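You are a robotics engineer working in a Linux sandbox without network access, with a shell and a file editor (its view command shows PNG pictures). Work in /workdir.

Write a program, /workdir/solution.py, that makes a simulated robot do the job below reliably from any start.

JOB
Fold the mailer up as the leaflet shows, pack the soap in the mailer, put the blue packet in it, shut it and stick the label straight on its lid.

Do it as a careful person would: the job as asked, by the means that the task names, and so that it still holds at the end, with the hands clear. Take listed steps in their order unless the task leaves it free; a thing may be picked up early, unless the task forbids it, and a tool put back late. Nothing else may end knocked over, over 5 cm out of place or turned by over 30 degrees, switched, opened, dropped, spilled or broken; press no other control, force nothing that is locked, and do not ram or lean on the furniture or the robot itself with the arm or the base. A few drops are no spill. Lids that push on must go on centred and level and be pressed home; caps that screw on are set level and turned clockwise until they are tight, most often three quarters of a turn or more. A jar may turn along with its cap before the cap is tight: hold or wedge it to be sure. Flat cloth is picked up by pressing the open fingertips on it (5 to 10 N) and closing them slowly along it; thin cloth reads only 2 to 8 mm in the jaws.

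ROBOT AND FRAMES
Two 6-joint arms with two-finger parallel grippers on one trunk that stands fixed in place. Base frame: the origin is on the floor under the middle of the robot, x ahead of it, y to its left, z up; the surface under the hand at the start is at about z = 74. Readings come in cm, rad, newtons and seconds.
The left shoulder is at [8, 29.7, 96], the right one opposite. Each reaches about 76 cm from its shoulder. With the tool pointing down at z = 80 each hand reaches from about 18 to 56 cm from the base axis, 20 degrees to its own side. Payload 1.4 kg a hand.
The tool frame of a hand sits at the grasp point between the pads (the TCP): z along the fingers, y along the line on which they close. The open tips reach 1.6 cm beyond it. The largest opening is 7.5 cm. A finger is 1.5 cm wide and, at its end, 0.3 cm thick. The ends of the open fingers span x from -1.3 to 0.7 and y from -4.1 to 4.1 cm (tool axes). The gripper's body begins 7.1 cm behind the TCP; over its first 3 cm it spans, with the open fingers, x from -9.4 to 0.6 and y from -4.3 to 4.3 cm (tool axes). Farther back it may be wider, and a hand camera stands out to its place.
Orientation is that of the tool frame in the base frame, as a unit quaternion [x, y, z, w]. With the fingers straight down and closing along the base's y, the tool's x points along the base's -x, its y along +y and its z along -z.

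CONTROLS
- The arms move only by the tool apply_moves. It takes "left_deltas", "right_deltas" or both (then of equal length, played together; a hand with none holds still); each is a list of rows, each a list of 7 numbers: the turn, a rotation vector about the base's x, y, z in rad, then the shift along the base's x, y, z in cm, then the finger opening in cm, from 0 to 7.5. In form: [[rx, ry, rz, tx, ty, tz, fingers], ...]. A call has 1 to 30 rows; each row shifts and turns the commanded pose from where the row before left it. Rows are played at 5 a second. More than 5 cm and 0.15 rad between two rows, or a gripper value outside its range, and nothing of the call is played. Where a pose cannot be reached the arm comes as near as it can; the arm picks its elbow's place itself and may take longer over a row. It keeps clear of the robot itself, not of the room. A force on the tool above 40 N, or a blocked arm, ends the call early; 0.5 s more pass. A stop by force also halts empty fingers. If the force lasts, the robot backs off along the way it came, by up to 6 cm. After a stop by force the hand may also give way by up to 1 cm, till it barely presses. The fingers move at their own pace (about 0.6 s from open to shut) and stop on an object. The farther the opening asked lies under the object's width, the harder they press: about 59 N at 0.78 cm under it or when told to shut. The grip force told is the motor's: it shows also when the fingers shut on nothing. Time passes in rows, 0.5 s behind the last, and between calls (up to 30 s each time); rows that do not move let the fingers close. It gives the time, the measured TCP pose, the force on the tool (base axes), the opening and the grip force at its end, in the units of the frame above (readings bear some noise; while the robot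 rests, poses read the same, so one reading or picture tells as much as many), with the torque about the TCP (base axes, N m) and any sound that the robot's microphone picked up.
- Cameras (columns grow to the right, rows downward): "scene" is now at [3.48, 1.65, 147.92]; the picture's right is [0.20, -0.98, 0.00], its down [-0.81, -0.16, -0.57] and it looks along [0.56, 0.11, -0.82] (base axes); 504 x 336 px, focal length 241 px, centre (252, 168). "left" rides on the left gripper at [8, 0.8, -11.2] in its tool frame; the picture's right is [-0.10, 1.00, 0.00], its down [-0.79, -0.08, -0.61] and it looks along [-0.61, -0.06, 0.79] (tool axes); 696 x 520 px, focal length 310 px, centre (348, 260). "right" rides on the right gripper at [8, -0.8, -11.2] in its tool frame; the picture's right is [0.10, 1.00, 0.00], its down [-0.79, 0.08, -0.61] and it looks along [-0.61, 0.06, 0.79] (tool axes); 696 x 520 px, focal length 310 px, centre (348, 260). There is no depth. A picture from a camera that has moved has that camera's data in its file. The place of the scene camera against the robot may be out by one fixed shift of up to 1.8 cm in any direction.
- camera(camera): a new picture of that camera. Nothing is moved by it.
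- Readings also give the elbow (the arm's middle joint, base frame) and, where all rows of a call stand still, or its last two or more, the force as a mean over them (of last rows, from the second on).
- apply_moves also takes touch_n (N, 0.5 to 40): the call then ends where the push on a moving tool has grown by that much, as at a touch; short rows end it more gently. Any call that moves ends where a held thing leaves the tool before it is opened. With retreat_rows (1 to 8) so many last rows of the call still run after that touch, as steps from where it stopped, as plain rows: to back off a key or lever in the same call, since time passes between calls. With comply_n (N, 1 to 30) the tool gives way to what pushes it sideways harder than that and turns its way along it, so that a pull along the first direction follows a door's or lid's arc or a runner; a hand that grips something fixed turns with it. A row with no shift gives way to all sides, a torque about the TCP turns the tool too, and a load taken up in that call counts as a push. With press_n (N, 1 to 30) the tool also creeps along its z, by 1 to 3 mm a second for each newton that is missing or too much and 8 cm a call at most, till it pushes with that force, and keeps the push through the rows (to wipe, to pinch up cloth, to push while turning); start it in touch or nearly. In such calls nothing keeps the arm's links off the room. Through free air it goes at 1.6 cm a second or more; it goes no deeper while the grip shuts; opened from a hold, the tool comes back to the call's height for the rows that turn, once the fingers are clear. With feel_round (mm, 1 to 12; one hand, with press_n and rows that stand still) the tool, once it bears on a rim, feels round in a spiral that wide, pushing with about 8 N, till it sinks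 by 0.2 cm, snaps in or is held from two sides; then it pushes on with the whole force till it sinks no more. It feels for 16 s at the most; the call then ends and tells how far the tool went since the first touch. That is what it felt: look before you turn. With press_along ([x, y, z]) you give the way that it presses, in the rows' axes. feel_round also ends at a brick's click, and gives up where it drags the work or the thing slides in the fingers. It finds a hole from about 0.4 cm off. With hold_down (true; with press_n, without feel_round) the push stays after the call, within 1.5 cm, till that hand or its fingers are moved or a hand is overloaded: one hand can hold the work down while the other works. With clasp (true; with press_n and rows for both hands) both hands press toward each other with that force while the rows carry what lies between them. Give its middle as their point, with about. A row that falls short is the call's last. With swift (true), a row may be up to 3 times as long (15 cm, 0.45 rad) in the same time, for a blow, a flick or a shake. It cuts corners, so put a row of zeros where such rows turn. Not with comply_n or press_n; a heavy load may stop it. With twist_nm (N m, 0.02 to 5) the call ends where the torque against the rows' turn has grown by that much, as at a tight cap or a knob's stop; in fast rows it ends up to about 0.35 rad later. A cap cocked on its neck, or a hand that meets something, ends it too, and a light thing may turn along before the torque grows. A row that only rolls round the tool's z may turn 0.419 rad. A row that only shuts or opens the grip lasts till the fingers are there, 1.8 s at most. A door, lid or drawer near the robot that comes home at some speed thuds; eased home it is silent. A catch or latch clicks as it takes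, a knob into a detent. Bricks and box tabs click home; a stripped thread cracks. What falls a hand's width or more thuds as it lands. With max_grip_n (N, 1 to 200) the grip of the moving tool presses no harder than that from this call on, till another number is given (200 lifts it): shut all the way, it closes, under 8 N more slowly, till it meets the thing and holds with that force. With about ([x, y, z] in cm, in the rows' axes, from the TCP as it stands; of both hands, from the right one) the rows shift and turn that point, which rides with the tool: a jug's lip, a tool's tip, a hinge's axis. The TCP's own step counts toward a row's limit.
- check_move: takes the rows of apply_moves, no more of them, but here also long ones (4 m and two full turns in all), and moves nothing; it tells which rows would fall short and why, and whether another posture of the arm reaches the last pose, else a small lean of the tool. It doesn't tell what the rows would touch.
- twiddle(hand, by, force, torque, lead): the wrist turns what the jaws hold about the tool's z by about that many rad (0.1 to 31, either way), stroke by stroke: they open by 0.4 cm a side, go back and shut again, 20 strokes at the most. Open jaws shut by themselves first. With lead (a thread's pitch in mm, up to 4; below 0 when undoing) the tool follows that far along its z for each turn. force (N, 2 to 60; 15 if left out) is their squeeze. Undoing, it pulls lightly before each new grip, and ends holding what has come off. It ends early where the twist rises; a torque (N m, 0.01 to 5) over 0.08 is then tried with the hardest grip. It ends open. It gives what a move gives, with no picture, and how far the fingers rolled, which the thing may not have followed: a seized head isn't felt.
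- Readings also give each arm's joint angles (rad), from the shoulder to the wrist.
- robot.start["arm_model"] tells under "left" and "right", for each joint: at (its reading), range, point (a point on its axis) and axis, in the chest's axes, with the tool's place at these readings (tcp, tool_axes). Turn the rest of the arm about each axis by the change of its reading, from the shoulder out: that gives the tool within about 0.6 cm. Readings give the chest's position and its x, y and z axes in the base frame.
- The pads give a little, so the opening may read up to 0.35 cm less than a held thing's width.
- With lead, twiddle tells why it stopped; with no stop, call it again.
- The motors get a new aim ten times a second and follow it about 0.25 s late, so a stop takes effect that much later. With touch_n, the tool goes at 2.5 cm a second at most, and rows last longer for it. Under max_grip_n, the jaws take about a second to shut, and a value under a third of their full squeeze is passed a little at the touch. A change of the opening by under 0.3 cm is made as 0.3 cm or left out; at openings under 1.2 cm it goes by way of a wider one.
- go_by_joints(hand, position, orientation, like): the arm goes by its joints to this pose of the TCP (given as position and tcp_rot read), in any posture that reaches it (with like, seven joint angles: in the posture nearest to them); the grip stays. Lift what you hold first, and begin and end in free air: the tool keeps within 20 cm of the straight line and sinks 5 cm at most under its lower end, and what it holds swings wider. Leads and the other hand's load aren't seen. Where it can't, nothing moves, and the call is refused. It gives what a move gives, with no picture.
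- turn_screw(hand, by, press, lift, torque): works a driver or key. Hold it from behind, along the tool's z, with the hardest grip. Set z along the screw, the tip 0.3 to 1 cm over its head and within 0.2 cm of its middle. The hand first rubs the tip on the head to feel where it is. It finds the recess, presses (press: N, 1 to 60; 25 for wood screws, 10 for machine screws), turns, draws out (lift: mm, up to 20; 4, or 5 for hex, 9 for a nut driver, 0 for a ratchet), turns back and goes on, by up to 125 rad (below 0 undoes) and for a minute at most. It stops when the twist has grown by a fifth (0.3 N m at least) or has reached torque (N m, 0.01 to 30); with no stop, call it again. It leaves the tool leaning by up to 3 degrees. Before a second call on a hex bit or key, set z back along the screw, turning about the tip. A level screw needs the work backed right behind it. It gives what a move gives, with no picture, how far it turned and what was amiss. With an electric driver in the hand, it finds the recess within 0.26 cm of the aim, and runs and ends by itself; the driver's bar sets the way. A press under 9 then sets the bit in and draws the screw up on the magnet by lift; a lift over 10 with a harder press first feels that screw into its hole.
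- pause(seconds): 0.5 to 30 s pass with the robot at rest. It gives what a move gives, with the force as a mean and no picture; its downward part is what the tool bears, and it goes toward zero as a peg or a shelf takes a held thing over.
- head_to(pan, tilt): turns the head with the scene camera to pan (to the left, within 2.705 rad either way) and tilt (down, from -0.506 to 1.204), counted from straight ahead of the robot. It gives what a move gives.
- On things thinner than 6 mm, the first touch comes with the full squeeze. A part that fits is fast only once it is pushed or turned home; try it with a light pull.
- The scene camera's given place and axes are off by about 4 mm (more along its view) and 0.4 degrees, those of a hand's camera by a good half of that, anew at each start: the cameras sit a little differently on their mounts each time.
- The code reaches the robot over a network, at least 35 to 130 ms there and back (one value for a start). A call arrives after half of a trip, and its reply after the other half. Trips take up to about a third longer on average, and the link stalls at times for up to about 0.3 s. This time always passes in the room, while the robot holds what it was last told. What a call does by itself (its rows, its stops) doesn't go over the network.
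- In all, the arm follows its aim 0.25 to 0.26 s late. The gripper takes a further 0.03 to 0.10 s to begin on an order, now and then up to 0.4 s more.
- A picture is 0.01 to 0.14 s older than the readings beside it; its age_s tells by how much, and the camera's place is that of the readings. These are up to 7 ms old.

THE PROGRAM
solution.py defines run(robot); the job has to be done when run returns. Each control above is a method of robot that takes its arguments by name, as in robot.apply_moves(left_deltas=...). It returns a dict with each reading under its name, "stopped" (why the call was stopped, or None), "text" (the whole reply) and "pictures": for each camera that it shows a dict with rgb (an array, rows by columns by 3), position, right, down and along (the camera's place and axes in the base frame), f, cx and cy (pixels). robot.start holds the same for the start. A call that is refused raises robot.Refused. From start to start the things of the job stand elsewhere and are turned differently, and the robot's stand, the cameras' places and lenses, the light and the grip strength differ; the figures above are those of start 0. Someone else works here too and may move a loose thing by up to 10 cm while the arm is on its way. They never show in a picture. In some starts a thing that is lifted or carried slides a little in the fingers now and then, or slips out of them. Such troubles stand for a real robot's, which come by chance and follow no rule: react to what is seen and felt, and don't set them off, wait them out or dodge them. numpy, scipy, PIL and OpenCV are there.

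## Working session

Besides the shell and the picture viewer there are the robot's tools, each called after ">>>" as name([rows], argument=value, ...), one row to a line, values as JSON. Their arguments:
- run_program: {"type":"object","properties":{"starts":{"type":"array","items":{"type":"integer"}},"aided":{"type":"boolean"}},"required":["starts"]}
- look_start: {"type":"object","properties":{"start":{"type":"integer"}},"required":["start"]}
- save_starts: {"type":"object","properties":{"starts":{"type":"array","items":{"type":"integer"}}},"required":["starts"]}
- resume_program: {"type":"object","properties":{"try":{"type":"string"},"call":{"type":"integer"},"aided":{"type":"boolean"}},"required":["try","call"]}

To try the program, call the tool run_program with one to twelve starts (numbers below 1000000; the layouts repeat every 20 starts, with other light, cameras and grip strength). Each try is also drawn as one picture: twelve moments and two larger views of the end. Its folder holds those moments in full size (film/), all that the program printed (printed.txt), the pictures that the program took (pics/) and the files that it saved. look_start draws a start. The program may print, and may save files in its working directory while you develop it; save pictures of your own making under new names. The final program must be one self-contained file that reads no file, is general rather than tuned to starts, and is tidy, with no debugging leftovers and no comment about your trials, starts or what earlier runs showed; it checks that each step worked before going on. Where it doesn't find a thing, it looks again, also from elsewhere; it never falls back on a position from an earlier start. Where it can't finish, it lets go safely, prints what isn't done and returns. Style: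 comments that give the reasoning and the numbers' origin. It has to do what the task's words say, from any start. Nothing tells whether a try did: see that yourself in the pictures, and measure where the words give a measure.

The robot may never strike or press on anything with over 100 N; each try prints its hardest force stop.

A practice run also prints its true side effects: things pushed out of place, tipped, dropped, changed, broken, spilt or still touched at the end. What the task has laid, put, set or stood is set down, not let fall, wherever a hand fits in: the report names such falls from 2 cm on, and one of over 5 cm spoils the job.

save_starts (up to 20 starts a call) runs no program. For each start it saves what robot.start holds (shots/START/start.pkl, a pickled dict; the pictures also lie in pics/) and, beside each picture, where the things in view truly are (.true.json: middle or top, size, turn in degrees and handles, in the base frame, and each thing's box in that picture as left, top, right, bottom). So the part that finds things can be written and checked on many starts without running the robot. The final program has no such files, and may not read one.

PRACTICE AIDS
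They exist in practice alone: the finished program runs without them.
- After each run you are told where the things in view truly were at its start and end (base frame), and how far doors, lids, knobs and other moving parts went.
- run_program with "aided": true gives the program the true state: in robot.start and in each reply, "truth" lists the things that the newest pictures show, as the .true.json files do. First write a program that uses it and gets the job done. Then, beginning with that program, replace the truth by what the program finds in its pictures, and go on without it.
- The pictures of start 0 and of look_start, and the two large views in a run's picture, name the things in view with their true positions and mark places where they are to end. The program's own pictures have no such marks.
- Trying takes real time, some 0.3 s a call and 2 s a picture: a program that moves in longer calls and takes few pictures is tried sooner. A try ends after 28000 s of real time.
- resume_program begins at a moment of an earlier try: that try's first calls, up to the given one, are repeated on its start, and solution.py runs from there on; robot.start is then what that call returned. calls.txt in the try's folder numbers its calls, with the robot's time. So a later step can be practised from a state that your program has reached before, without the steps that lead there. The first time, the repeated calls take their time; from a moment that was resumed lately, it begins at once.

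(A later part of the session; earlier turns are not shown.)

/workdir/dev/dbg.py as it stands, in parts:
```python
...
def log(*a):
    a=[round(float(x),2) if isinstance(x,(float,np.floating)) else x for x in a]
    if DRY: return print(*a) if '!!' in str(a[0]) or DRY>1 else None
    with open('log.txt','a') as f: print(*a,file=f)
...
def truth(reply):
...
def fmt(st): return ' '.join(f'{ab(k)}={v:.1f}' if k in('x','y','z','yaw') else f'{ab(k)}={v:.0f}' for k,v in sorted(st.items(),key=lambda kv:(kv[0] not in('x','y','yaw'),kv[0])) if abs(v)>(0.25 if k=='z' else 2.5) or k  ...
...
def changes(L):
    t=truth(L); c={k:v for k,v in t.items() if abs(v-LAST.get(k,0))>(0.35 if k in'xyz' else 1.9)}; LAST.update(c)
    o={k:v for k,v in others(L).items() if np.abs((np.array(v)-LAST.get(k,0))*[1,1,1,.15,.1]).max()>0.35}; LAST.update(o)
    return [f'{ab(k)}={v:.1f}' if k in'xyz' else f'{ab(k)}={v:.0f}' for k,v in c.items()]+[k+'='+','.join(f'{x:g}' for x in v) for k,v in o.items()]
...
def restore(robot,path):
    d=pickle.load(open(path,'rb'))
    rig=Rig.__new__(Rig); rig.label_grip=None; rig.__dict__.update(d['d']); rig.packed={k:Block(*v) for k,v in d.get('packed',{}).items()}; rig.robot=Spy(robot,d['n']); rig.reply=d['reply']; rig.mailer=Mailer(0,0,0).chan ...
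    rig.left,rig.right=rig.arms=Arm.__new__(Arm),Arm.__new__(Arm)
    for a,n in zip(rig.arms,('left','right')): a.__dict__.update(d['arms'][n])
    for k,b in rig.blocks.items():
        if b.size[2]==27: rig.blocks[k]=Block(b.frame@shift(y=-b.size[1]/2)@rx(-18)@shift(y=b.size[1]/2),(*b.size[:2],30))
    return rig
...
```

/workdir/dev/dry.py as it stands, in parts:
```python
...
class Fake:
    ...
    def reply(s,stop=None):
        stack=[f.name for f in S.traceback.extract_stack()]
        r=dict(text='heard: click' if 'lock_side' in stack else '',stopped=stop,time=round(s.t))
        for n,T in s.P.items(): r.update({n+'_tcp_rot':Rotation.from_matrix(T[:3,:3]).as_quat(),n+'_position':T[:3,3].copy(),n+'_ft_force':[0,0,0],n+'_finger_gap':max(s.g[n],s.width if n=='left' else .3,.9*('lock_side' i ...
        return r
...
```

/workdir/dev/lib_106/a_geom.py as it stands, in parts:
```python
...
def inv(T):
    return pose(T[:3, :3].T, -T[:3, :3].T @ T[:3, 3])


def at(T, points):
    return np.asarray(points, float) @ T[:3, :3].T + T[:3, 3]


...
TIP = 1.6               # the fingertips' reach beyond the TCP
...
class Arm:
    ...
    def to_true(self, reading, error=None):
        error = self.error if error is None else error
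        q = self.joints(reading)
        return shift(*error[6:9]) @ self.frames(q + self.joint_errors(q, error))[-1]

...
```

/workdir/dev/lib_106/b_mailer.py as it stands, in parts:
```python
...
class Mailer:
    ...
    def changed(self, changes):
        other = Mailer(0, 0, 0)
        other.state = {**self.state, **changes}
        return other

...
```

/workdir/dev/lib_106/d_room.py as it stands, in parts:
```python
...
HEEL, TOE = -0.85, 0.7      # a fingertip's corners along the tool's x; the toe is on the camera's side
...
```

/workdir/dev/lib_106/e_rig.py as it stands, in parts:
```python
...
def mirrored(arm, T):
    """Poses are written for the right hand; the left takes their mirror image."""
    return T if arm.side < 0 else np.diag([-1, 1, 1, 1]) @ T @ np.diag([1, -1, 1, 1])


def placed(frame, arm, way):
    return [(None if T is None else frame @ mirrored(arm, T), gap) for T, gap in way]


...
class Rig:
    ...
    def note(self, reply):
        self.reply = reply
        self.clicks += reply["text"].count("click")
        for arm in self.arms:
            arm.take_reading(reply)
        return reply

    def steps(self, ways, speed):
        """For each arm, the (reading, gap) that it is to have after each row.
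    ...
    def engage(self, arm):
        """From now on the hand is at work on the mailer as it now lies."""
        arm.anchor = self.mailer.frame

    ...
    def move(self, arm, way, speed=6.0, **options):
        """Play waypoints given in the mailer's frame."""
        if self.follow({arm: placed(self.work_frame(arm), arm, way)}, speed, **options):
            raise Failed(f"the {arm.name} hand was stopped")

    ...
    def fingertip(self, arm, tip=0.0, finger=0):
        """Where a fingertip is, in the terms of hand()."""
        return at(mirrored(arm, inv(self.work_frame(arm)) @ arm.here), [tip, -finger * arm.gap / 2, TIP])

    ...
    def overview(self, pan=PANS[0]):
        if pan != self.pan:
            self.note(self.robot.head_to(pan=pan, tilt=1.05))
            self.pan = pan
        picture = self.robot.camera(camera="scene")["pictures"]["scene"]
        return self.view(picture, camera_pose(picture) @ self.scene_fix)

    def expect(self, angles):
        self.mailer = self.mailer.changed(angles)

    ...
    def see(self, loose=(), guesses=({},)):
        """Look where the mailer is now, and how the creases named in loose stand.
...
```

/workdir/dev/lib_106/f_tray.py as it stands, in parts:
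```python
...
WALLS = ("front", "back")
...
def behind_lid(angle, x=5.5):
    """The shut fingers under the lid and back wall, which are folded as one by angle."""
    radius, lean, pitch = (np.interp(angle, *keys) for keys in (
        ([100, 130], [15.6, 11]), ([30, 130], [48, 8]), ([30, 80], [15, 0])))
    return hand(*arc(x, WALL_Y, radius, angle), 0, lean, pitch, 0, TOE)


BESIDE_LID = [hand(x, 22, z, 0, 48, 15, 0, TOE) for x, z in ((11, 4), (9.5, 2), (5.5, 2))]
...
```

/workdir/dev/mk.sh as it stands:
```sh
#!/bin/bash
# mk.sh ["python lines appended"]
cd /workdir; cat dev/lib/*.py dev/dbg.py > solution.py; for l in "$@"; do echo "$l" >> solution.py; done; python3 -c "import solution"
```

```bash
cd /workdir && sed -n '/^class Arm/,/^def arm_balls/p' dev/lib/*.py | head -120; sed -n 145,157p runs/107_start283/calls.txt
```

```text
class Arm:
    """Kinematics of one arm, and the difference between its readings and the truth.

    The link lengths and joint ranges are those of robot.start["arm_model"].
    """

    UPPER, FORE, FORE_BEND, WRIST = 26.4, 25.224, 0.2402, 7.4
    HAND = np.array([4.4, 0.0, 16.63])
    LOW = np.array([-2.583, -1.536, 0.36, -1.536, 0.035, -2.059])    # elbow: short of straight
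    HIGH = np.array([3.019, 2.059, 3.054, 1.536, 3.107, 2.059])
    # Likely size of each error: six joint zeros (degrees), the foot's place (cm), and the
    # camera's shift (cm) and turn (degrees) on its mount.
    SPREAD = np.array([1.2, 0.4, 0.5, 3, 3, 3, 1.0, 1.0, 0.4, 0.3, 0.3, 0.5, 0.2, 0.2, 0.2])
    SAG = np.radians(0.4)   # the wrist gives about this much under a level hand's weight

    def __init__(self, name, start):
        self.name = name
        self.side = 1 if name == "left" else -1
        self.foot = np.array([6.0, 30.0 * self.side, 96.0])
        self.error = np.zeros(15)
        self.end = "-" if name == "left" else "+"       # the end of the mailer on its side
        self.anchor = None                      # while it is at work: the frame that it works in
        self.load = NO_LOAD                     # points round what it carries, in the tool's frame
        self.take_reading(start)
        self.command = self.reading.copy()      # the commanded pose, as the robot counts it
        self.gap_command = min(self.gap, 7.5)
        self.mount = inv(self.reading) @ camera_pose(start["pictures"][name])

    def take_reading(self, reply):
        rotation = Rotation.from_quat(reply[self.name + "_tcp_rot"]).as_matrix()
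        self.reading = pose(rotation, reply[self.name + "_position"])
        self.force = np.array(reply[self.name + "_ft_force"], float)
        self.gap = float(reply[self.name + "_finger_gap"])

    def frames(self, q):
        """Poses of the shoulder, elbow, the two wrist joints and the TCP."""
        d = np.degrees(q)
        bend = np.degrees(self.FORE_BEND)
        shoulder = shift(*self.foot) @ rz(-self.side * d[0]) @ shift(x=2.0)
        elbow = shoulder @ ry(d[1]) @ shift(z=self.UPPER)
        wrist = elbow @ ry(d[2] - bend) @ shift(z=self.FORE)
        knuckle = wrist @ ry(d[3] + bend) @ shift(z=self.WRIST)
        tcp = knuckle @ rx(self.side * (90 - d[4])) @ rz(-self.side * d[5]) @ shift(*self.HAND)
        return shoulder, elbow, wrist, knuckle, tcp

    def joints(self, T):
        """Inverse kinematics, elbow up. Beyond reach, the elbow angle falls out of range."""
        R = T[:3, :3]
        knuckle = T[:3, 3] - R @ self.HAND - self.foot
        yaw = np.arctan2(knuckle[1], knuckle[0])
        out = np.array([np.cos(yaw), np.sin(yaw), 0.0])
        pitch = (np.arctan2(R[:, 2] @ out, R[2, 2]) + 0.5) % (2 * np.pi) - 0.5
        swing = np.arcsin(np.clip(R[1, 2] * out[0] - R[0, 2] * out[1], -1, 1))
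        axis = np.cos(pitch) * out - np.sin(pitch) * UP
        roll = np.arctan2(R[:, 1] @ axis, R[:, 0] @ axis)
        r = knuckle @ out - 2.0 - self.WRIST * np.sin(pitch)
        h = knuckle[2] - self.WRIST * np.cos(pitch)
        c = (r * r + h * h - self.UPPER ** 2 - self.FORE ** 2) / (2 * self.UPPER * self.FORE)
        bend = np.arccos(np.clip(c, -1, 1)) - max(c - 1, 0)
        lift = np.arctan2(r, h) - np.arctan2(self.FORE * np.sin(bend),
                                             self.UPPER + self.FORE * np.cos(bend))
        elbow = bend + self.FORE_BEND
        return np.array([-self.side * yaw, lift, elbow, pitch - lift - elbow,
                         np.pi / 2 + self.side * swing, self.side * roll])

    def joint_errors(self, q, error):
        pitch = q[1] + q[2] + q[3]
        sag = [0, 0, 0, np.sin(pitch), -0.5 * np.cos(pitch) * np.cos(q[4]), 0]
        return np.radians(error[:6]) + self.SAG * np.array(sag)

    def to_true(self, reading, error=None):
        error = self.error if error is None else error
        q = self.joints(reading)
        return shift(*error[6:9]) @ self.frames(q + self.joint_errors(q, error))[-1]

    def motor_joints(self, T):
        """The joint readings at which the tool truly has pose T."""
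        q = self.joints(shift(*-self.error[6:9]) @ T)
        return q - self.joint_errors(q, self.error)

    def to_reading(self, T):
        return self.frames(self.motor_joints(T))[-1]

    def camera_at(self, reading, error=None):
        error = self.error if error is None else error
        return self.to_true(reading, error) @ self.mount @ twist(error[9:])

    def slack(self, T):
        """How far (rad) the tightest joint is from its end with the tool at T."""
        q = self.motor_joints(T)
        return min((q - self.LOW).min(), (self.HIGH - q).min())

    @property
    def here(self):
        return self.to_true(self.reading)

    @property
    def aim(self):
        return self.to_true(self.command)


def camera_pose(picture):
    return pose(np.array([picture["right"], picture["down"], picture["along"]]).T,
                picture["position"])


# --------------------------------------------------------------------------- the mailer
# Mailer frame: origin on the table under the middle of the floor panel, x along its length,
# y toward the lid. The outlines were measured on a top view of the flat blank.

CARD = 0.3
WALL_Y, LID_Y, TUCK_Y, TUCK_END = 5.15, 10.45, 20.42, 25.05
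EAR_X, SIDE_X, RIM_X, INNER_X, INNER_END, WING_X = 8.98, 9.33, 14.62, 15.31, 20.36, 8.18


def _panels():
    """name -> (parent, hinge frame whose x is the crease, outline on the flat blank)."""
    def both(half):
        return half + [(-x, y) for x, y in half[::-1]]

145 302.4 s apply_moves
146 303.4 s apply_moves
147 304.4 s apply_moves
148 304.5 s camera
149 310.2 s apply_moves
150 311.4 s apply_moves
151 315.0 s apply_moves
152 318.6 s apply_moves
153 322.3 s apply_moves
154 326.6 s apply_moves
155 326.7 s camera
156 334.3 s apply_moves
157 336.1 s apply_moves
```

```bash
cd /workdir && cat > dev/x11.py <<'E'
def run(robot):
    rig=restore(robot,'/workdir/runs/109_start283/keep_3.pkl'); rig.robot.n=148
    left,right=rig.arms
    rig.note(robot.start)
    for a in rig.arms: a.command=a.reading.copy()
    left.gap_command=0; right.gap_command=4.5
    rig.expect(dict(rock=0)); rig.see(WALLS); rig.engage(left); rig.engage(right)
    log('pin',rig.fingertip(right),(inv(right.anchor)@right.here)[:3,:3],right.force)
    for w in BESIDE_LID+[behind_lid(angle) for angle in range(28,149,10)]:
        try: rig.move(left,[w],8)
        except Failed as e: log('STOP',e); break
        log('   R',right.force,rig.reply['right_wrist_torque'],rig.fingertip(right),'L',left.force,rig.fingertip(left))
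        rig.overview()
        log('   ',*changes(rig.robot.cam))
E
dev/mk.sh "$(cat dev/x11.py)"
```

```text
(no output)
```

>>> resume_program(try="107_start283", call=148, aided=true)

```text
start 283: the program ran to its end; ended at 324 s after 33 calls; force stops 0; side effects: pk box lid is still touched; pk box right inner is still touched; picture: runs/110_start283/film.png
truly, at the start (base frame, cm): mailer middle [37.1, 0.1, 74.1], turned -84.0 degrees; soap middle [57.1, 25.3, 74.9], turned -99.0 degrees; mailer inside top [37.5, 0.1, 74.3], turned -84.0 degrees; blue packet middle [35.8, 36.7, 74.8], turned -66.0 degrees; label middle [54.3, -26.1, 81.5], turned -86.0 degrees; mailer right front ear middle [30.6, -11.9, 74.1], turned to -0.0 degrees (shut 90.0, open 0.0); mailer right outer wall middle [38.3, -11.8, 74.1], turned to -0.0 degrees (shut 90.0, open 0.0); mailer right wall top middle [38.7, -14.8, 74.1], turned to -0.0 degrees (shut 90.0, open 0.0); mailer front wall middle [29.3, -0.7, 74.1], turned to 0.0 degrees (shut 90.0, open 0.0); mailer right inner wall middle [39.0, -17.7, 74.1], turned to 0.0 degrees (shut 90.0, open 0.0); mailer right back ear middle [45.9, -10.2, 74.1], turned to 0.0 degrees (shut 90.0, open 0.0); mailer back wall middle [44.8, 0.9, 74.1], turned to -0.0 degrees (shut 90.0, open 0.0); folded red t-shirt middle [41.9, 55.5, 77.1], turned -89.0 degrees; mailer left front ear middle [28.3, 10.4, 74.1], turned to -0.0 degrees (shut 90.0, open 0.0); mailer right lid wing middle [53.6, -8.3, 74.1], turned to 0.0 degrees (shut 90.0, open 0.0); mailer left outer wall middle [35.8, 12.0, 74.1], turned to -0.0 degrees (shut 90.0, open 0.0)
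truly, at the end (base frame, cm): mailer middle [33.1, 5.5, 74.2], turned -98.0 degrees; soap middle [50.8, 36.8, 74.9], turned -89.0 degrees; mailer inside top [33.5, 5.4, 74.3], turned -98.0 degrees; blue packet middle [35.8, 36.7, 74.8], turned -66.0 degrees; label middle [54.3, -26.1, 81.5], turned -86.0 degrees; mailer right inner wall middle [30.5, -12.2, 74.1], turned to 0.2 degrees (shut 90.0, open 0.0); mailer right wall top middle [30.9, -9.3, 74.2], turned to -0.3 degrees (shut 90.0, open 0.0); mailer left lid wing middle [31.3, 16.0, 80.0], turned to 0.0 degrees (shut 90.0, open 0.0); mailer lid middle [29.9, 6.0, 79.9], turned to 14.9 degrees (shut 90.0, open 0.0); mailer right outer wall middle [31.3, -6.4, 74.2], turned to -0.0 degrees (shut 90.0, open 0.0); mailer right front ear middle [26.1, -4.8, 76.6], turned to -1.3 degrees (shut 90.0, open 0.0); mailer right back ear middle [34.8, -6.1, 75.9], turned to -3.8 degrees (shut 90.0, open 0.0); mailer front wall middle [27.8, 6.3, 76.8], turned to 84.3 degrees (shut 90.0, open 0.0); mailer left front ear middle [29.4, 17.4, 76.6], turned to -1.3 degrees (shut 90.0, open 0.0); mailer right lid wing middle [28.3, -4.0, 80.0], turned to 0.0 degrees (shut 90.0, open 0.0); mailer tuck flap middle [23.5, 6.9, 83.2], turned to -0.2 degrees (shut 90.0, open 0.0)
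truly, parts that move: mailer right front ear turns from 90 (shut) to 0 (open) degrees: -0 at the start, -11.8 to -0 on the way, -1.3 at the end; mailer right outer wall turns from 90 (shut) to 0 (open) degrees: -0 at the start, -0.5 to 2.7 on the way, -0 at the end; mailer right wall top turns from 90 (shut) to 0 (open) degrees: -0 at the start, -0.3 to 2.3 on the way, -0.3 at the end; mailer front wall turns from 90 (shut) to 0 (open) degrees: 0 at the start, 0 to 142 on the way, 84.3 at the end; mailer right inner wall turns from 90 (shut) to 0 (open) degrees: 0 at the start, -0.1 to 1.8 on the way, 0.2 at the end; mailer right back ear turns from 90 (shut) to 0 (open) degrees: 0 at the start, -3.8 to 0 on the way, -3.8 at the end; mailer back wall turns from 90 (shut) to 0 (open) degrees: -0 at the start, -0 to 121 on the way, 121 at the end; mailer left front ear turns from 90 (shut) to 0 (open) degrees: -0 at the start, -11.8 to -0 on the way, -1.3 at the end
```

```bash
cd /workdir && cut -c1-180 runs/110_start283/log.txt; grep -n "STEP 3" -A30 runs/109_start283/log.txt | grep -i "hold:" | head
```

```text
   SEE run:6 149s x=33.7(+0.5) y=5.3(-0.2) yaw=-99(-0.2) front=76(-8) back=25 mis=0.000 0s | x=33.2 y=5.4 yaw=-99 front=84 soap=50.8,36.8,74.9,-89,0 packet=35.8,36.7,74.8,-66,0 lab
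pin [17.85 -1.44  0.33] [[-0.71 -0.71  0.06]
 [-0.7   0.71  0.06]
 [-0.09 -0.   -1.  ]] [ 0.4 -1.9 24.9]
306 run:9 move L |
   R [ 1.4 -1.8 24.4] [-0.27, 0.34, 0.04] [17.85 -1.45  0.33] L [ 3.5  0.3 -1.4] [11.09 22.76  4.27]
   
307 run:9 move L |
   R [ 1.8 -3.3 24.4] [-0.28, 0.37, 0.07] [17.85 -1.45  0.33] L [-1.8 -0.2  0.3] [ 9.58 22.67  2.32]
   
308 run:9 move L | back=25
   R [ 1.6 -1.8 22.3] [-0.3, 0.4, 0.12] [17.85 -1.44  0.33] L [ 3.5 -0.7 -1.5] [ 5.54 22.6   2.1 ]
   
310 run:9 move L | tilt=4 z=0.8 side+=2 back=33
   R [ 1.9 -3.  26. ] [-0.28, 0.37, 0.07] [17.85 -1.45  0.33] L [ 2.6 -0.8 -0.4] [ 5.53 19.65  7.54]
   
311 run:9 move L | tilt=6 z=1.2 lid=2 back=37
   R [ 1.3 -2.1 24.7] [-0.28, 0.37, 0.05] [17.85 -1.45  0.33] L [-0.2  0.6 -0.3] [ 5.61 18.24  9.82]
   
312 run:9 move L | back=44
   R [ 1.2 -2.5 24.4] [-0.24, 0.36, 0.05] [17.85 -1.45  0.33] L [ 2.3  0.5 -0.2] [ 5.53 16.6  11.77]
   
313 run:9 move L e0.4,-0.1,0.0 | lid=6 back=52
   R [ 1.1 -2.6 24.8] [-0.28, 0.34, 0.03] [17.85 -1.45  0.33] L [ 2.7 -0.1 -1.2] [ 5.5  14.51 13.46]
   
314 run:9 move L e0.5,-0.1,-0.0 | rim+=2 lid=8 back=60
   R [ 1.3 -3.  24. ] [-0.27, 0.36, 0.06] [17.85 -1.45  0.33] L [ 1.4  0.2 -0.8] [ 5.46 12.23 14.64]
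   
316 run:9 move L e0.6,-0.1,-0.0 | back=69
   R [ 2.4 -3.5 25. ] [-0.25, 0.32, 0.08] [17.84 -1.46  0.33] L [-0.2  0.9  0.4] [ 5.54  9.74 15.38]
   
317 run:9 move L e0.5,0.0,0.0 | be+=-2 back=80
   R [ 2.4 -2.8 25. ] [-0.27, 0.32, 0.09] [17.84 -1.46  0.33] L [2.1 1.8 0.9] [ 5.61  6.93 15.76]
   
318 run:9 move L e0.4,-0.2,0.0 | tilt=0 z=0.1 rim+=-0 side+=-0 back=90
   R [ 1.4 -2.5 25.5] [-0.31, 0.4, 0.04] [17.85 -1.46  0.33] L [ 3.1 -0.7  0.5] [ 5.33  4.17 15.64]
   
319 run:9 move L e-0.7,-0.2,0.7 F1,0,6 | lid=10 back=103
   R [ 2.1 -1.4 25.3] [-0.33, 0.42, 0.03] [17.87 -1.48  0.32] L [0.8 0.  5.8] [ 5.14  0.66 14.5 ]
   
320 run:9 move L e-0.4,-0.2,0.3 | lid=7 back=114
   R [ 1.9 -3.2 23.6] [-0.33, 0.42, 0.1] [17.87 -1.49  0.33] L [ 1.1 -0.7  0.6] [ 5.17 -0.6  11.84]
   
322 run:9 move L e0.4,-0.3,0.2 | back=121
   R [ 1.8 -1.7 23.8] [-0.3, 0.42, 0.09] [17.87 -1.48  0.33] L [ 2.3 -0.3  1.4] [ 5.23 -0.62  9.26]
   
323 run:9 move L |
   R [ 1.5 -2.2 25.5] [-0.35, 0.4, 0.07] [17.86 -1.48  0.33] L [ 1.  -0.4  1.5] [ 5.29 -1.93  7.72]
   
324 run:9 move L F1,-1,4 | lid=15
   R [ 1.5 -2.9 24.7] [-0.31, 0.4, 0.08] [17.86 -1.48  0.33] L [ 1.1 -0.8  3.7] [ 5.3  -3.14  6.18]
   
137-291 hold:9 travel R |
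138-292 hold:10 go R | x=33.5 tilt=1 z=0.1
139-294 hold:11 press R F-0,-1,8 |
140-295 hold:11 press R e-0.2,-0.1,0.4 F1,-2,17 |
141-296 hold:11 press R e-0.2,-0.1,0.5 F1,-2,20 |
142-297 hold:11 press R e-0.2,-0.2,0.6 F1,-3,25 |
```

```bash
cd /workdir && cat > dev/x11.py <<'E'
def run(robot):
    rig=restore(robot,'/workdir/runs/109_start283/keep_3.pkl'); rig.robot.n=148
    left,right=rig.arms
    rig.note(robot.start)
    for a in rig.arms: a.command=a.reading.copy()
    left.gap_command=0; right.gap_command=4.5
    rig.expect(dict(rock=0)); rig.mailer=rig.mailer.changed(dict(x=33.7,y=5.3,yaw=-99)); rig.engage(left); rig.engage(right)
    way=BESIDE_LID+[behind_lid(angle) for angle in range(28,149,10)]
    st=rig.steps({left:placed(left.anchor,left,way)},8)[left]
    for k,(T,g) in enumerate(st): log(k+1,at(mirrored(left,inv(left.anchor)@left.to_true(T)),[TOE,0,TIP]))
    try: rig.move(left,way,8)
    except Failed as e: log('STOP',e)
    log('   R',right.force,rig.reply['right_wrist_torque'],rig.fingertip(right),'L',left.force,rig.fingertip(left))
    rig.overview()
    log('   ',*changes(rig.robot.cam))
E
dev/mk.sh "$(cat dev/x11.py)"
```

```text
(no output)
```

>>> resume_program(try="107_start283", call=148, aided=true)

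```text
start 283: the program ran to its end; ended at 313 s after 3 calls; force stops 0; side effects: pk box lid is still touched; pk box right inner is still touched; picture: runs/111_start283/film.png
truly, at the start (base frame, cm): mailer middle [37.1, 0.1, 74.1], turned -84.0 degrees; soap middle [57.1, 25.3, 74.9], turned -99.0 degrees; mailer inside top [37.5, 0.1, 74.3], turned -84.0 degrees; blue packet middle [35.8, 36.7, 74.8], turned -66.0 degrees; label middle [54.3, -26.1, 81.5], turned -86.0 degrees; mailer right front ear middle [30.6, -11.9, 74.1], turned to -0.0 degrees (shut 90.0, open 0.0); mailer right outer wall middle [38.3, -11.8, 74.1], turned to -0.0 degrees (shut 90.0, open 0.0); mailer right wall top middle [38.7, -14.8, 74.1], turned to -0.0 degrees (shut 90.0, open 0.0); mailer front wall middle [29.3, -0.7, 74.1], turned to 0.0 degrees (shut 90.0, open 0.0); mailer right inner wall middle [39.0, -17.7, 74.1], turned to 0.0 degrees (shut 90.0, open 0.0); mailer right back ear middle [45.9, -10.2, 74.1], turned to 0.0 degrees (shut 90.0, open 0.0); mailer back wall middle [44.8, 0.9, 74.1], turned to -0.0 degrees (shut 90.0, open 0.0); folded red t-shirt middle [41.9, 55.5, 77.1], turned -89.0 degrees; mailer left front ear middle [28.3, 10.4, 74.1], turned to -0.0 degrees (shut 90.0, open 0.0); mailer right lid wing middle [53.6, -8.3, 74.1], turned to 0.0 degrees (shut 90.0, open 0.0); mailer left outer wall middle [35.8, 12.0, 74.1], turned to -0.0 degrees (shut 90.0, open 0.0)
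truly, at the end (base frame, cm): mailer middle [33.2, 5.5, 74.2], turned -99.0 degrees; soap middle [50.8, 36.8, 74.9], turned -89.0 degrees; blue packet middle [35.8, 36.7, 74.8], turned -66.0 degrees; label middle [54.3, -26.1, 81.5], turned -86.0 degrees; mailer right inner wall middle [30.5, -12.2, 74.1], turned to 0.3 degrees (shut 90.0, open 0.0); mailer right wall top middle [30.9, -9.3, 74.2], turned to -0.3 degrees (shut 90.0, open 0.0); mailer left lid wing middle [31.4, 16.0, 80.0], turned to 0.0 degrees (shut 90.0, open 0.0); mailer lid middle [30.0, 6.0, 80.0], turned to 14.3 degrees (shut 90.0, open 0.0); mailer right outer wall middle [31.4, -6.4, 74.2], turned to -0.0 degrees (shut 90.0, open 0.0); mailer right front ear middle [26.1, -4.8, 76.6], turned to -1.3 degrees (shut 90.0, open 0.0); mailer right back ear middle [34.8, -6.1, 75.9], turned to -3.6 degrees (shut 90.0, open 0.0); mailer right lid wing middle [28.4, -4.0, 80.0], turned to 0.0 degrees (shut 90.0, open 0.0); mailer tuck flap middle [23.6, 6.9, 83.4], turned to -0.2 degrees (shut 90.0, open 0.0); mailer back wall middle [36.3, 5.0, 75.9], turned to 138.1 degrees (shut 90.0, open 0.0); mailer left inner wall middle [35.9, 23.1, 74.2], turned to -0.0 degrees (shut 90.0, open 0.0); label feeder middle [58.8, -25.8, 77.7], turned -86.0 degrees
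truly, parts that move: mailer right front ear turns from 90 (shut) to 0 (open) degrees: -0 at the start, -1.3 to -0 on the way, -1.3 at the end; mailer right outer wall turns from 90 (shut) to 0 (open) degrees: -0 at the start, -0 to -0 on the way, -0 at the end; mailer right wall top turns from 90 (shut) to 0 (open) degrees: -0 at the start, -0.3 to -0 on the way, -0.3 at the end; mailer front wall turns from 90 (shut) to 0 (open) degrees: 0 at the start, 0 to 84.3 on the way, 84.3 at the end; mailer right inner wall turns from 90 (shut) to 0 (open) degrees: 0 at the start, 0 to 0.3 on the way, 0.3 at the end; mailer right back ear turns from 90 (shut) to 0 (open) degrees: 0 at the start, -3.6 to 0 on the way, -3.6 at the end; mailer back wall turns from 90 (shut) to 0 (open) degrees: -0 at the start, -0 to 138.1 on the way, 138.1 at the end; mailer left front ear turns from 90 (shut) to 0 (open) degrees: -0 at the start, -1.3 to -0 on the way, -1.3 at the end
```

```bash
cd /workdir && cut -c1-180 runs/111_start283/log.txt; cat runs/108_start283/printed.txt | cut -c1-400 | head -30
```

```text
1 [11. 22.  4.]
2 [10.25 22.    3.  ]
3 [ 9.5 22.   2. ]
4 [ 8.17 22.    2.  ]
5 [ 6.83 22.    2.  ]
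6 [ 5.5 22.   2. ]
7 [ 5.5  21.23  3.37]
8 [ 5.5  20.46  4.74]
9 [ 5.5  19.69  6.11]
10 [ 5.5  18.92  7.47]
11 [ 5.5  18.18  8.61]
12 [ 5.5  17.44  9.75]
13 [ 5.5  16.51 10.75]
14 [ 5.5  15.59 11.74]
15 [ 5.5  14.5  12.56]
16 [ 5.5  13.41 13.38]
17 [ 5.5 12.2 14. ]
18 [ 5.5  10.99 14.61]
19 [ 5.5   9.69 15.01]
20 [ 5.5   8.39 15.41]
21 [ 5.5   7.04 15.57]
22 [ 5.5   5.69 15.74]
23 [ 5.5   4.33 15.67]
24 [ 5.5   2.98 15.6 ]
25 [ 5.5   1.84 14.71]
26 [ 5.5   0.71 13.82]
27 [ 5.5  -0.09 12.65]
28 [ 5.5  -0.88 11.49]
29 [ 5.5  -1.35 10.27]
30 [ 5.5  -1.81  9.06]
31 [ 5.5  -2.42  8.29]
32 [ 5.5  -3.03  7.51]
33 [ 5.5  -3.6   6.75]
34 [ 5.5  -4.18  5.98]
313 run:10 move L e0.4,-0.3,0.3 | x=33.2 y=5.5 yaw=-99 lid=14 be+=-3 front=84 soap=50.8,36.8,74.9,-89,0 packet=35.8,36.7,74.8,-66,0 label=54.3,-26.1,81.5,-86,0
   R [ 2.  -2.6 24.1] [-0.31, 0.35, 0.05] [17.88 -1.41  0.33] L [2.7 0.2 2.5] [ 5.27 -2.99  6.28]
    back=138
stopped in row 25 (right hand): the force on the tool passed its limit at 40 N (the readings are from after the stop); the commanded pose is now the measured one
time: 310.2
left_position: [39.37, 10.47, 91.08]
left_tcp_rot: [0.093, 0.977, -0.192, 0.01]
left_ft_force: [-1.0, 0.0, -0.7]
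left_wrist_torque: [0.0, -0.08, -0.04]
left_finger_gap: 0.0
left_grasp_force: 27.4
left_joint angles: [0.354, 0.51, 0.0, 1.503, 1.007, 1.204, 0.187]
left_elbow: [19.9, 24.81, 119.1]
right_position: [28.78, -11.88, 76.02]
right_tcp_rot: [0.44, 0.898, -0.018, -0.009]
right_ft_force: [-1.0, 0.2, 1.0]
right_wrist_torque: [-0.01, 0.02, 0.01]
right_finger_gap: 4.46
right_grasp_force: 0.2
right_joint angles: [0.525, 0.482, 0.0, 2.206, 0.496, 1.576, 1.435]
right_elbow: [18.29, -22.9, 119.38]
left joints allow a turn about the tool's z of: [2.269, -1.92]
chest position: [0.0, 0.0, 96.0]
chest axes: [[1.0, 0.0, 0.0], [0.0, 1.0, 0.0], [0.0, 0.0, 1.0]]
head pan, tilt: [0.098, 1.051]
stops so far: 1, the hardest at 40 N
stopped in row 25 (right hand): the force on the tool pass
[('', None, [18.5, 1.4, 74.2], -48.0, 0), ('tuck flap', 0.7, [32.9, 14.2, 84.6], None, None), ('right lid wing', 0.0, [35.3, 2.8, 80.3], None, None), ('lid', 0.7, [28.6, 10.4, 80.2], None, None), ('front wall', 85.0, [14.5, -2.2, 76.8], None, None), ('back wall', 35.9, [24.0, 6.3, 75.7], None, None)]
```

```bash
cd /workdir && cat > dev/x11.py <<'E'
def run(robot):
    rig=restore(robot,'/workdir/runs/109_start283/keep_3.pkl'); rig.robot.n=215
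    left,right=rig.arms
    rig.note(robot.start)
    for a in rig.arms: a.command=a.reading.copy()
    left.gap_command=0; right.gap_command=4.5
    rig.expect(dict(rock=0)); rig.see(WALLS); rig.engage(left); rig.engage(right)
    log(fmt(truth(rig.robot.cam)))
    log('pin',rig.fingertip(right),right.force)
    for w in BESIDE_LID+[behind_lid(angle) for angle in range(28,149,10)]:
        try: rig.move(left,[w],8)
        except Failed as e: log('STOP',e); break
        log('   R',right.force,'L',left.force,rig.fingertip(left))
        rig.overview()
E
dev/mk.sh "$(cat dev/x11.py)"
```

```text
(no output)
```

>>> resume_program(try="107_start283", call=215, aided=true)

```text
start 283: the program ran to its end; ended at 457 s after 33 calls; force stops 1, the hardest at 40 N; side effects: pk box lid is still touched; pk box flap is still touched; pk box right inner is still touched; picture: runs/112_start283/film.png
truly, at the start (base frame, cm): mailer middle [37.1, 0.1, 74.1], turned -84.0 degrees; soap middle [57.1, 25.3, 74.9], turned -99.0 degrees; mailer inside top [37.5, 0.1, 74.3], turned -84.0 degrees; blue packet middle [35.8, 36.7, 74.8], turned -66.0 degrees; label middle [54.3, -26.1, 81.5], turned -86.0 degrees; mailer right front ear middle [30.6, -11.9, 74.1], turned to -0.0 degrees (shut 90.0, open 0.0); mailer right outer wall middle [38.3, -11.8, 74.1], turned to -0.0 degrees (shut 90.0, open 0.0); mailer right wall top middle [38.7, -14.8, 74.1], turned to -0.0 degrees (shut 90.0, open 0.0); mailer front wall middle [29.3, -0.7, 74.1], turned to 0.0 degrees (shut 90.0, open 0.0); mailer right inner wall middle [39.0, -17.7, 74.1], turned to 0.0 degrees (shut 90.0, open 0.0); mailer right back ear middle [45.9, -10.2, 74.1], turned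 to 0.0 degrees (shut 90.0, open 0.0); mailer back wall middle [44.8, 0.9, 74.1], turned to -0.0 degrees (shut 90.0, open 0.0); folded red t-shirt middle [41.9, 55.5, 77.1], turned -89.0 degrees; mailer left front ear middle [28.3, 10.4, 74.1], turned to -0.0 degrees (shut 90.0, open 0.0); mailer right lid wing middle [53.6, -8.3, 74.1], turned to 0.0 degrees (shut 90.0, open 0.0); mailer left outer wall middle [35.8, 12.0, 74.1], turned to -0.0 degrees (shut 90.0, open 0.0)
truly, at the end (base frame, cm): mailer middle [33.9, 5.6, 74.1], turned -103.0 degrees; soap middle [50.8, 36.8, 74.9], turned -89.0 degrees; blue packet middle [35.8, 36.7, 74.8], turned -66.0 degrees; label middle [54.3, -26.1, 81.5], turned -86.0 degrees; mailer right inner wall middle [30.0, -11.8, 74.1], turned to 0.4 degrees (shut 90.0, open 0.0); mailer right wall top middle [30.6, -9.0, 74.1], turned to -0.4 degrees (shut 90.0, open 0.0); mailer right outer wall middle [31.3, -6.1, 74.2], turned to 0.0 degrees (shut 90.0, open 0.0); mailer tuck flap middle [28.5, 6.8, 79.5], turned to 13.1 degrees (shut 90.0, open 0.0); mailer left lid wing middle [37.7, 15.1, 79.9], turned to -8.9 degrees (shut 90.0, open 0.0); mailer lid middle [35.5, 5.3, 79.6], turned to 102.9 degrees (shut 90.0, open 0.0); mailer right back ear middle [37.2, -6.6, 76.5], turned to -0.4 degrees (shut 90.0, open 0.0); mailer right lid wing middle [33.3, -4.5, 80.1], turned to -15.1 degrees (shut 90.0, open 0.0); mailer right front ear middle [25.5, -4.0, 76.5], turned to -0.9 degrees (shut 90.0, open 0.0); mailer left outer wall middle [36.5, 17.4, 74.2], turned to 0.2 degrees (shut 90.0, open 0.0); mailer back wall middle [39.7, 4.3, 76.7], turned to 73.2 degrees (shut 90.0, open 0.0); mailer left inner wall middle [37.8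, 23.1, 74.2], turned to -0.0 degrees (shut 90.0, open 0.0)
truly, parts that move: mailer right front ear turns from 90 (shut) to 0 (open) degrees: -0 at the start, -1.3 to -0 on the way, -0.9 at the end; mailer right outer wall turns from 90 (shut) to 0 (open) degrees: -0 at the start, -0.1 to 2.7 on the way, 0 at the end; mailer right wall top turns from 90 (shut) to 0 (open) degrees: -0 at the start, -0.4 to 2.7 on the way, -0.4 at the end; mailer front wall turns from 90 (shut) to 0 (open) degrees: 0 at the start, 0 to 119.9 on the way, 69.9 at the end; mailer right inner wall turns from 90 (shut) to 0 (open) degrees: 0 at the start, 0 to 1.1 on the way, 0.4 at the end; mailer right back ear turns from 90 (shut) to 0 (open) degrees: 0 at the start, -1.3 to 0 on the way, -0.4 at the end; mailer back wall turns from 90 (shut) to 0 (open) degrees: -0 at the start, -0 to 73.2 on the way, 73.2 at the end; mailer left front ear turns from 90 (shut) to 0 (open) degrees: -0 at the start, -0 to 1.5 on the way, 1.4 at the end
```

```bash
cd /workdir && cut -c1-180 runs/112_start283/log.txt
```

```text
   SEE run:6 216s x=33.8(+0.5) y=5.6(-0.2) yaw=-101(-0.1) front=76(+1) back=7 mis=0.000 0s | x=33.3 y=5.7 yaw=-101 wing-=-9 tuck=20 lid=-20 wing+=-15 front=75 soap=50.8,36.8,74.9,-
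x=33.3 y=5.7 yaw=-100.7 front=75 lid=-20 tuck=20 wing+=-15 wing-=-9
pin [18.34 -0.1   0.32] [-1.3 -2.9 24.5]
439 run:10 move L F4,0,-2 |
   R [ 0.  -2.2 23.5] L [ 4.2  0.1 -1.5] [11.11 22.65  3.96]
440 run:10 move L | back=19
   R [ 0.1 -2.8 23.3] L [ 0.9 -0.2  0. ] [ 9.6  22.66  2.28]
442 run:10 move L e0.8,0.9,-0.5 F5,6,-0 | x=33.9 yaw=-103 tuck=24 lid=-24
   R [-1.5 -3.8 23. ] L [ 5.   5.5 -0.1] [ 6.71 23.35  1.54]
444 run:10 move L e1.6,0.6,-0.2 F6,3,0 | tilt=3 z=0.5 side+=3 lid=-31 back=44
   R [-0.9 -4.7 25.7] L [5.7 3.4 0.1] [ 6.52 21.15  7.34]
445 run:10 move L e1.6,0.5,-0.1 F7,3,2 | lid=-26 back=50
   R [-0.7 -3.9 24.5] L [6.9 3.  1.7] [ 6.41 19.64  9.71]
446 run:10 move L e1.5,0.4,-0.2 F3,4,1 | lid=-16 back=54
   R [ 0.5 -3.7 24.2] L [3.2 4.3 1.2] [ 6.32 17.74 11.64]
447 run:10 move L e1.6,0.5,-0.1 F6,4,2 | lid=-4 back=57
   R [-0.7 -4.5 24.2] L [5.9 4.2 1.9] [ 6.32 15.63 13.31]
448 run:10 move L e0.6,0.2,-0.2 | tilt=1 lid=16
   R [-0.6 -4.5 24.5] L [ 0.8 -0.5  0.2] [ 5.84 12.22 14.41]
449 run:10 move L | tilt=3 lid=28 back=60
   R [-0.4 -4.9 25.8] L [ 3.4 -0.6  1.5] [ 5.52  9.46 15.25]
450 run:10 move L | lid=32 back=68
   R [-0.8 -3.5 24.2] L [ 2.1 -1.   0.2] [ 5.49  6.77 15.6 ]
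452 run:10 move L | tilt=0 z=0.1 side+=-0 lid=44
   R [ 0.4 -5.  23.4] L [ 0.7 -0.2  0. ] [ 5.29  3.97 15.61]
453 run:10 move L | lid=57
   R [-0.7 -3.5 22.6] L [ 1.5 -0.9  2.1] [ 5.4   1.51 13.88]
454 run:10 move L | lid=74
   R [-1.1 -5.3 23.5] L [-0.3  0.5  2.1] [ 5.41 -0.42 11.57]
455 run:10 move L | lid=92 back=64
   R [-0.3 -5.1 24.7] L [-1.7  1.1  2. ] [ 5.47 -1.43  9.18]
456 run:10 move L | lid=100 back=67
   R [-0.2 -4.5 24.5] L [ 2.6 -1.3  0.9] [ 5.46 -2.31  7.47]
457 run:10 move L | tuck=13 front=70 lid=103 back=73
   R [-0.4 -3.5 24.1] L [1.4 0.5 3.4] [ 5.47 -3.2   6.07]
```

```bash
cd /workdir && cat dev/resee.py dev/ed.py && sed -n '/^def agreement/,/^def search_mailer/p' dev/lib/c_vision.py | head -80
```

```text
"""resee.py START:RUN firstview... : redo stored see() calls with the current code and draw them"""
import sys; sys.path.insert(0,'/workdir/dev')
from vv import *
import solution as S
def sees(d):
    f=open(d+'/sees.pkl','rb')
    while True:
        try: yield pickle.load(f)
        except EOFError: return
class R(Rig):
    def __init__(s,views): s.v=views; s.mailer=views[0].m
    def views(s): return s.v
def redo(d,rec):
    vs=[lf(glob.glob(f'{d}/view_{int(t[:-1]):03d}_*')[0]) for t in rec[0]]
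    return vs,S._R['see'](R(vs),rec[1],rec[2])
if __name__=='__main__':
    s,*r=map(int,sys.argv[1].split(':')); d=rd(s,*r); ims=[]
    for rec in sees(d):
        if rec[0][0][:-1] in sys.argv[2:]:
            vs,m=redo(d,rec); t=vs[0].truth
            print(rec[4],rec[0],*[f'{k}={m[k]:.1f}/{t.get(k,0):.1f}' for k in ['x','y','yaw',*dict.fromkeys([*rec[1],*(k for g in rec[2] for k in g)])]])
            for v in vs:
                im=lines(v,drawn(v,m,size=500,half=20,masks='m' in sys.argv),m); ims.append(im if 'scene' in v.file else im[::-1,::-1])
    tile(ims,3)
L='/workdir/dev/lib/'
import glob
def _f(f): return glob.glob(L+f+'*.py')[0] if '/' not in f else f
def sub(f,a,b,n=1):
    f=_f(f); s=open(f).read(); assert a in s,(f,a); open(f,'w').write(s.replace(a,b) if n==0 else s.replace(a,b,n))
def between(f,a,b,new):
    """replace from marker a up to (not including) marker b (None: end)"""
    f=_f(f); s=open(f).read(); i=s.index(a); j=len(s) if b is None else s.index(b,i+1); open(f,'w').write(s[:i]+new+s[j:])
def agreement(views, mailer):
    """How much more card than table shows within the mailer's shape, in square cm."""
    return sum(view.pixel ** 2 * view.votes[view.cover(mailer).view(bool)].sum() for view in views)


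def misfit(view, mailer):
    """Card that shows outside the mailer's shape and table that shows inside it, as a share of it."""
    cover, slack = view.cover(mailer), np.ones((3, 3))
    wrong = view.table & (cv2.erode(cover, slack) > 0) | view.card & (cv2.dilate(cover, slack) == 0)
    near = view.within(at(mailer.frame, rectangle((64, 64))))
    return np.count_nonzero(cv2.erode((wrong & near).astype(np.uint8), slack[1:, 1:])) / max(cover.sum(), 1)


def search_mailer(view, mailer):
```

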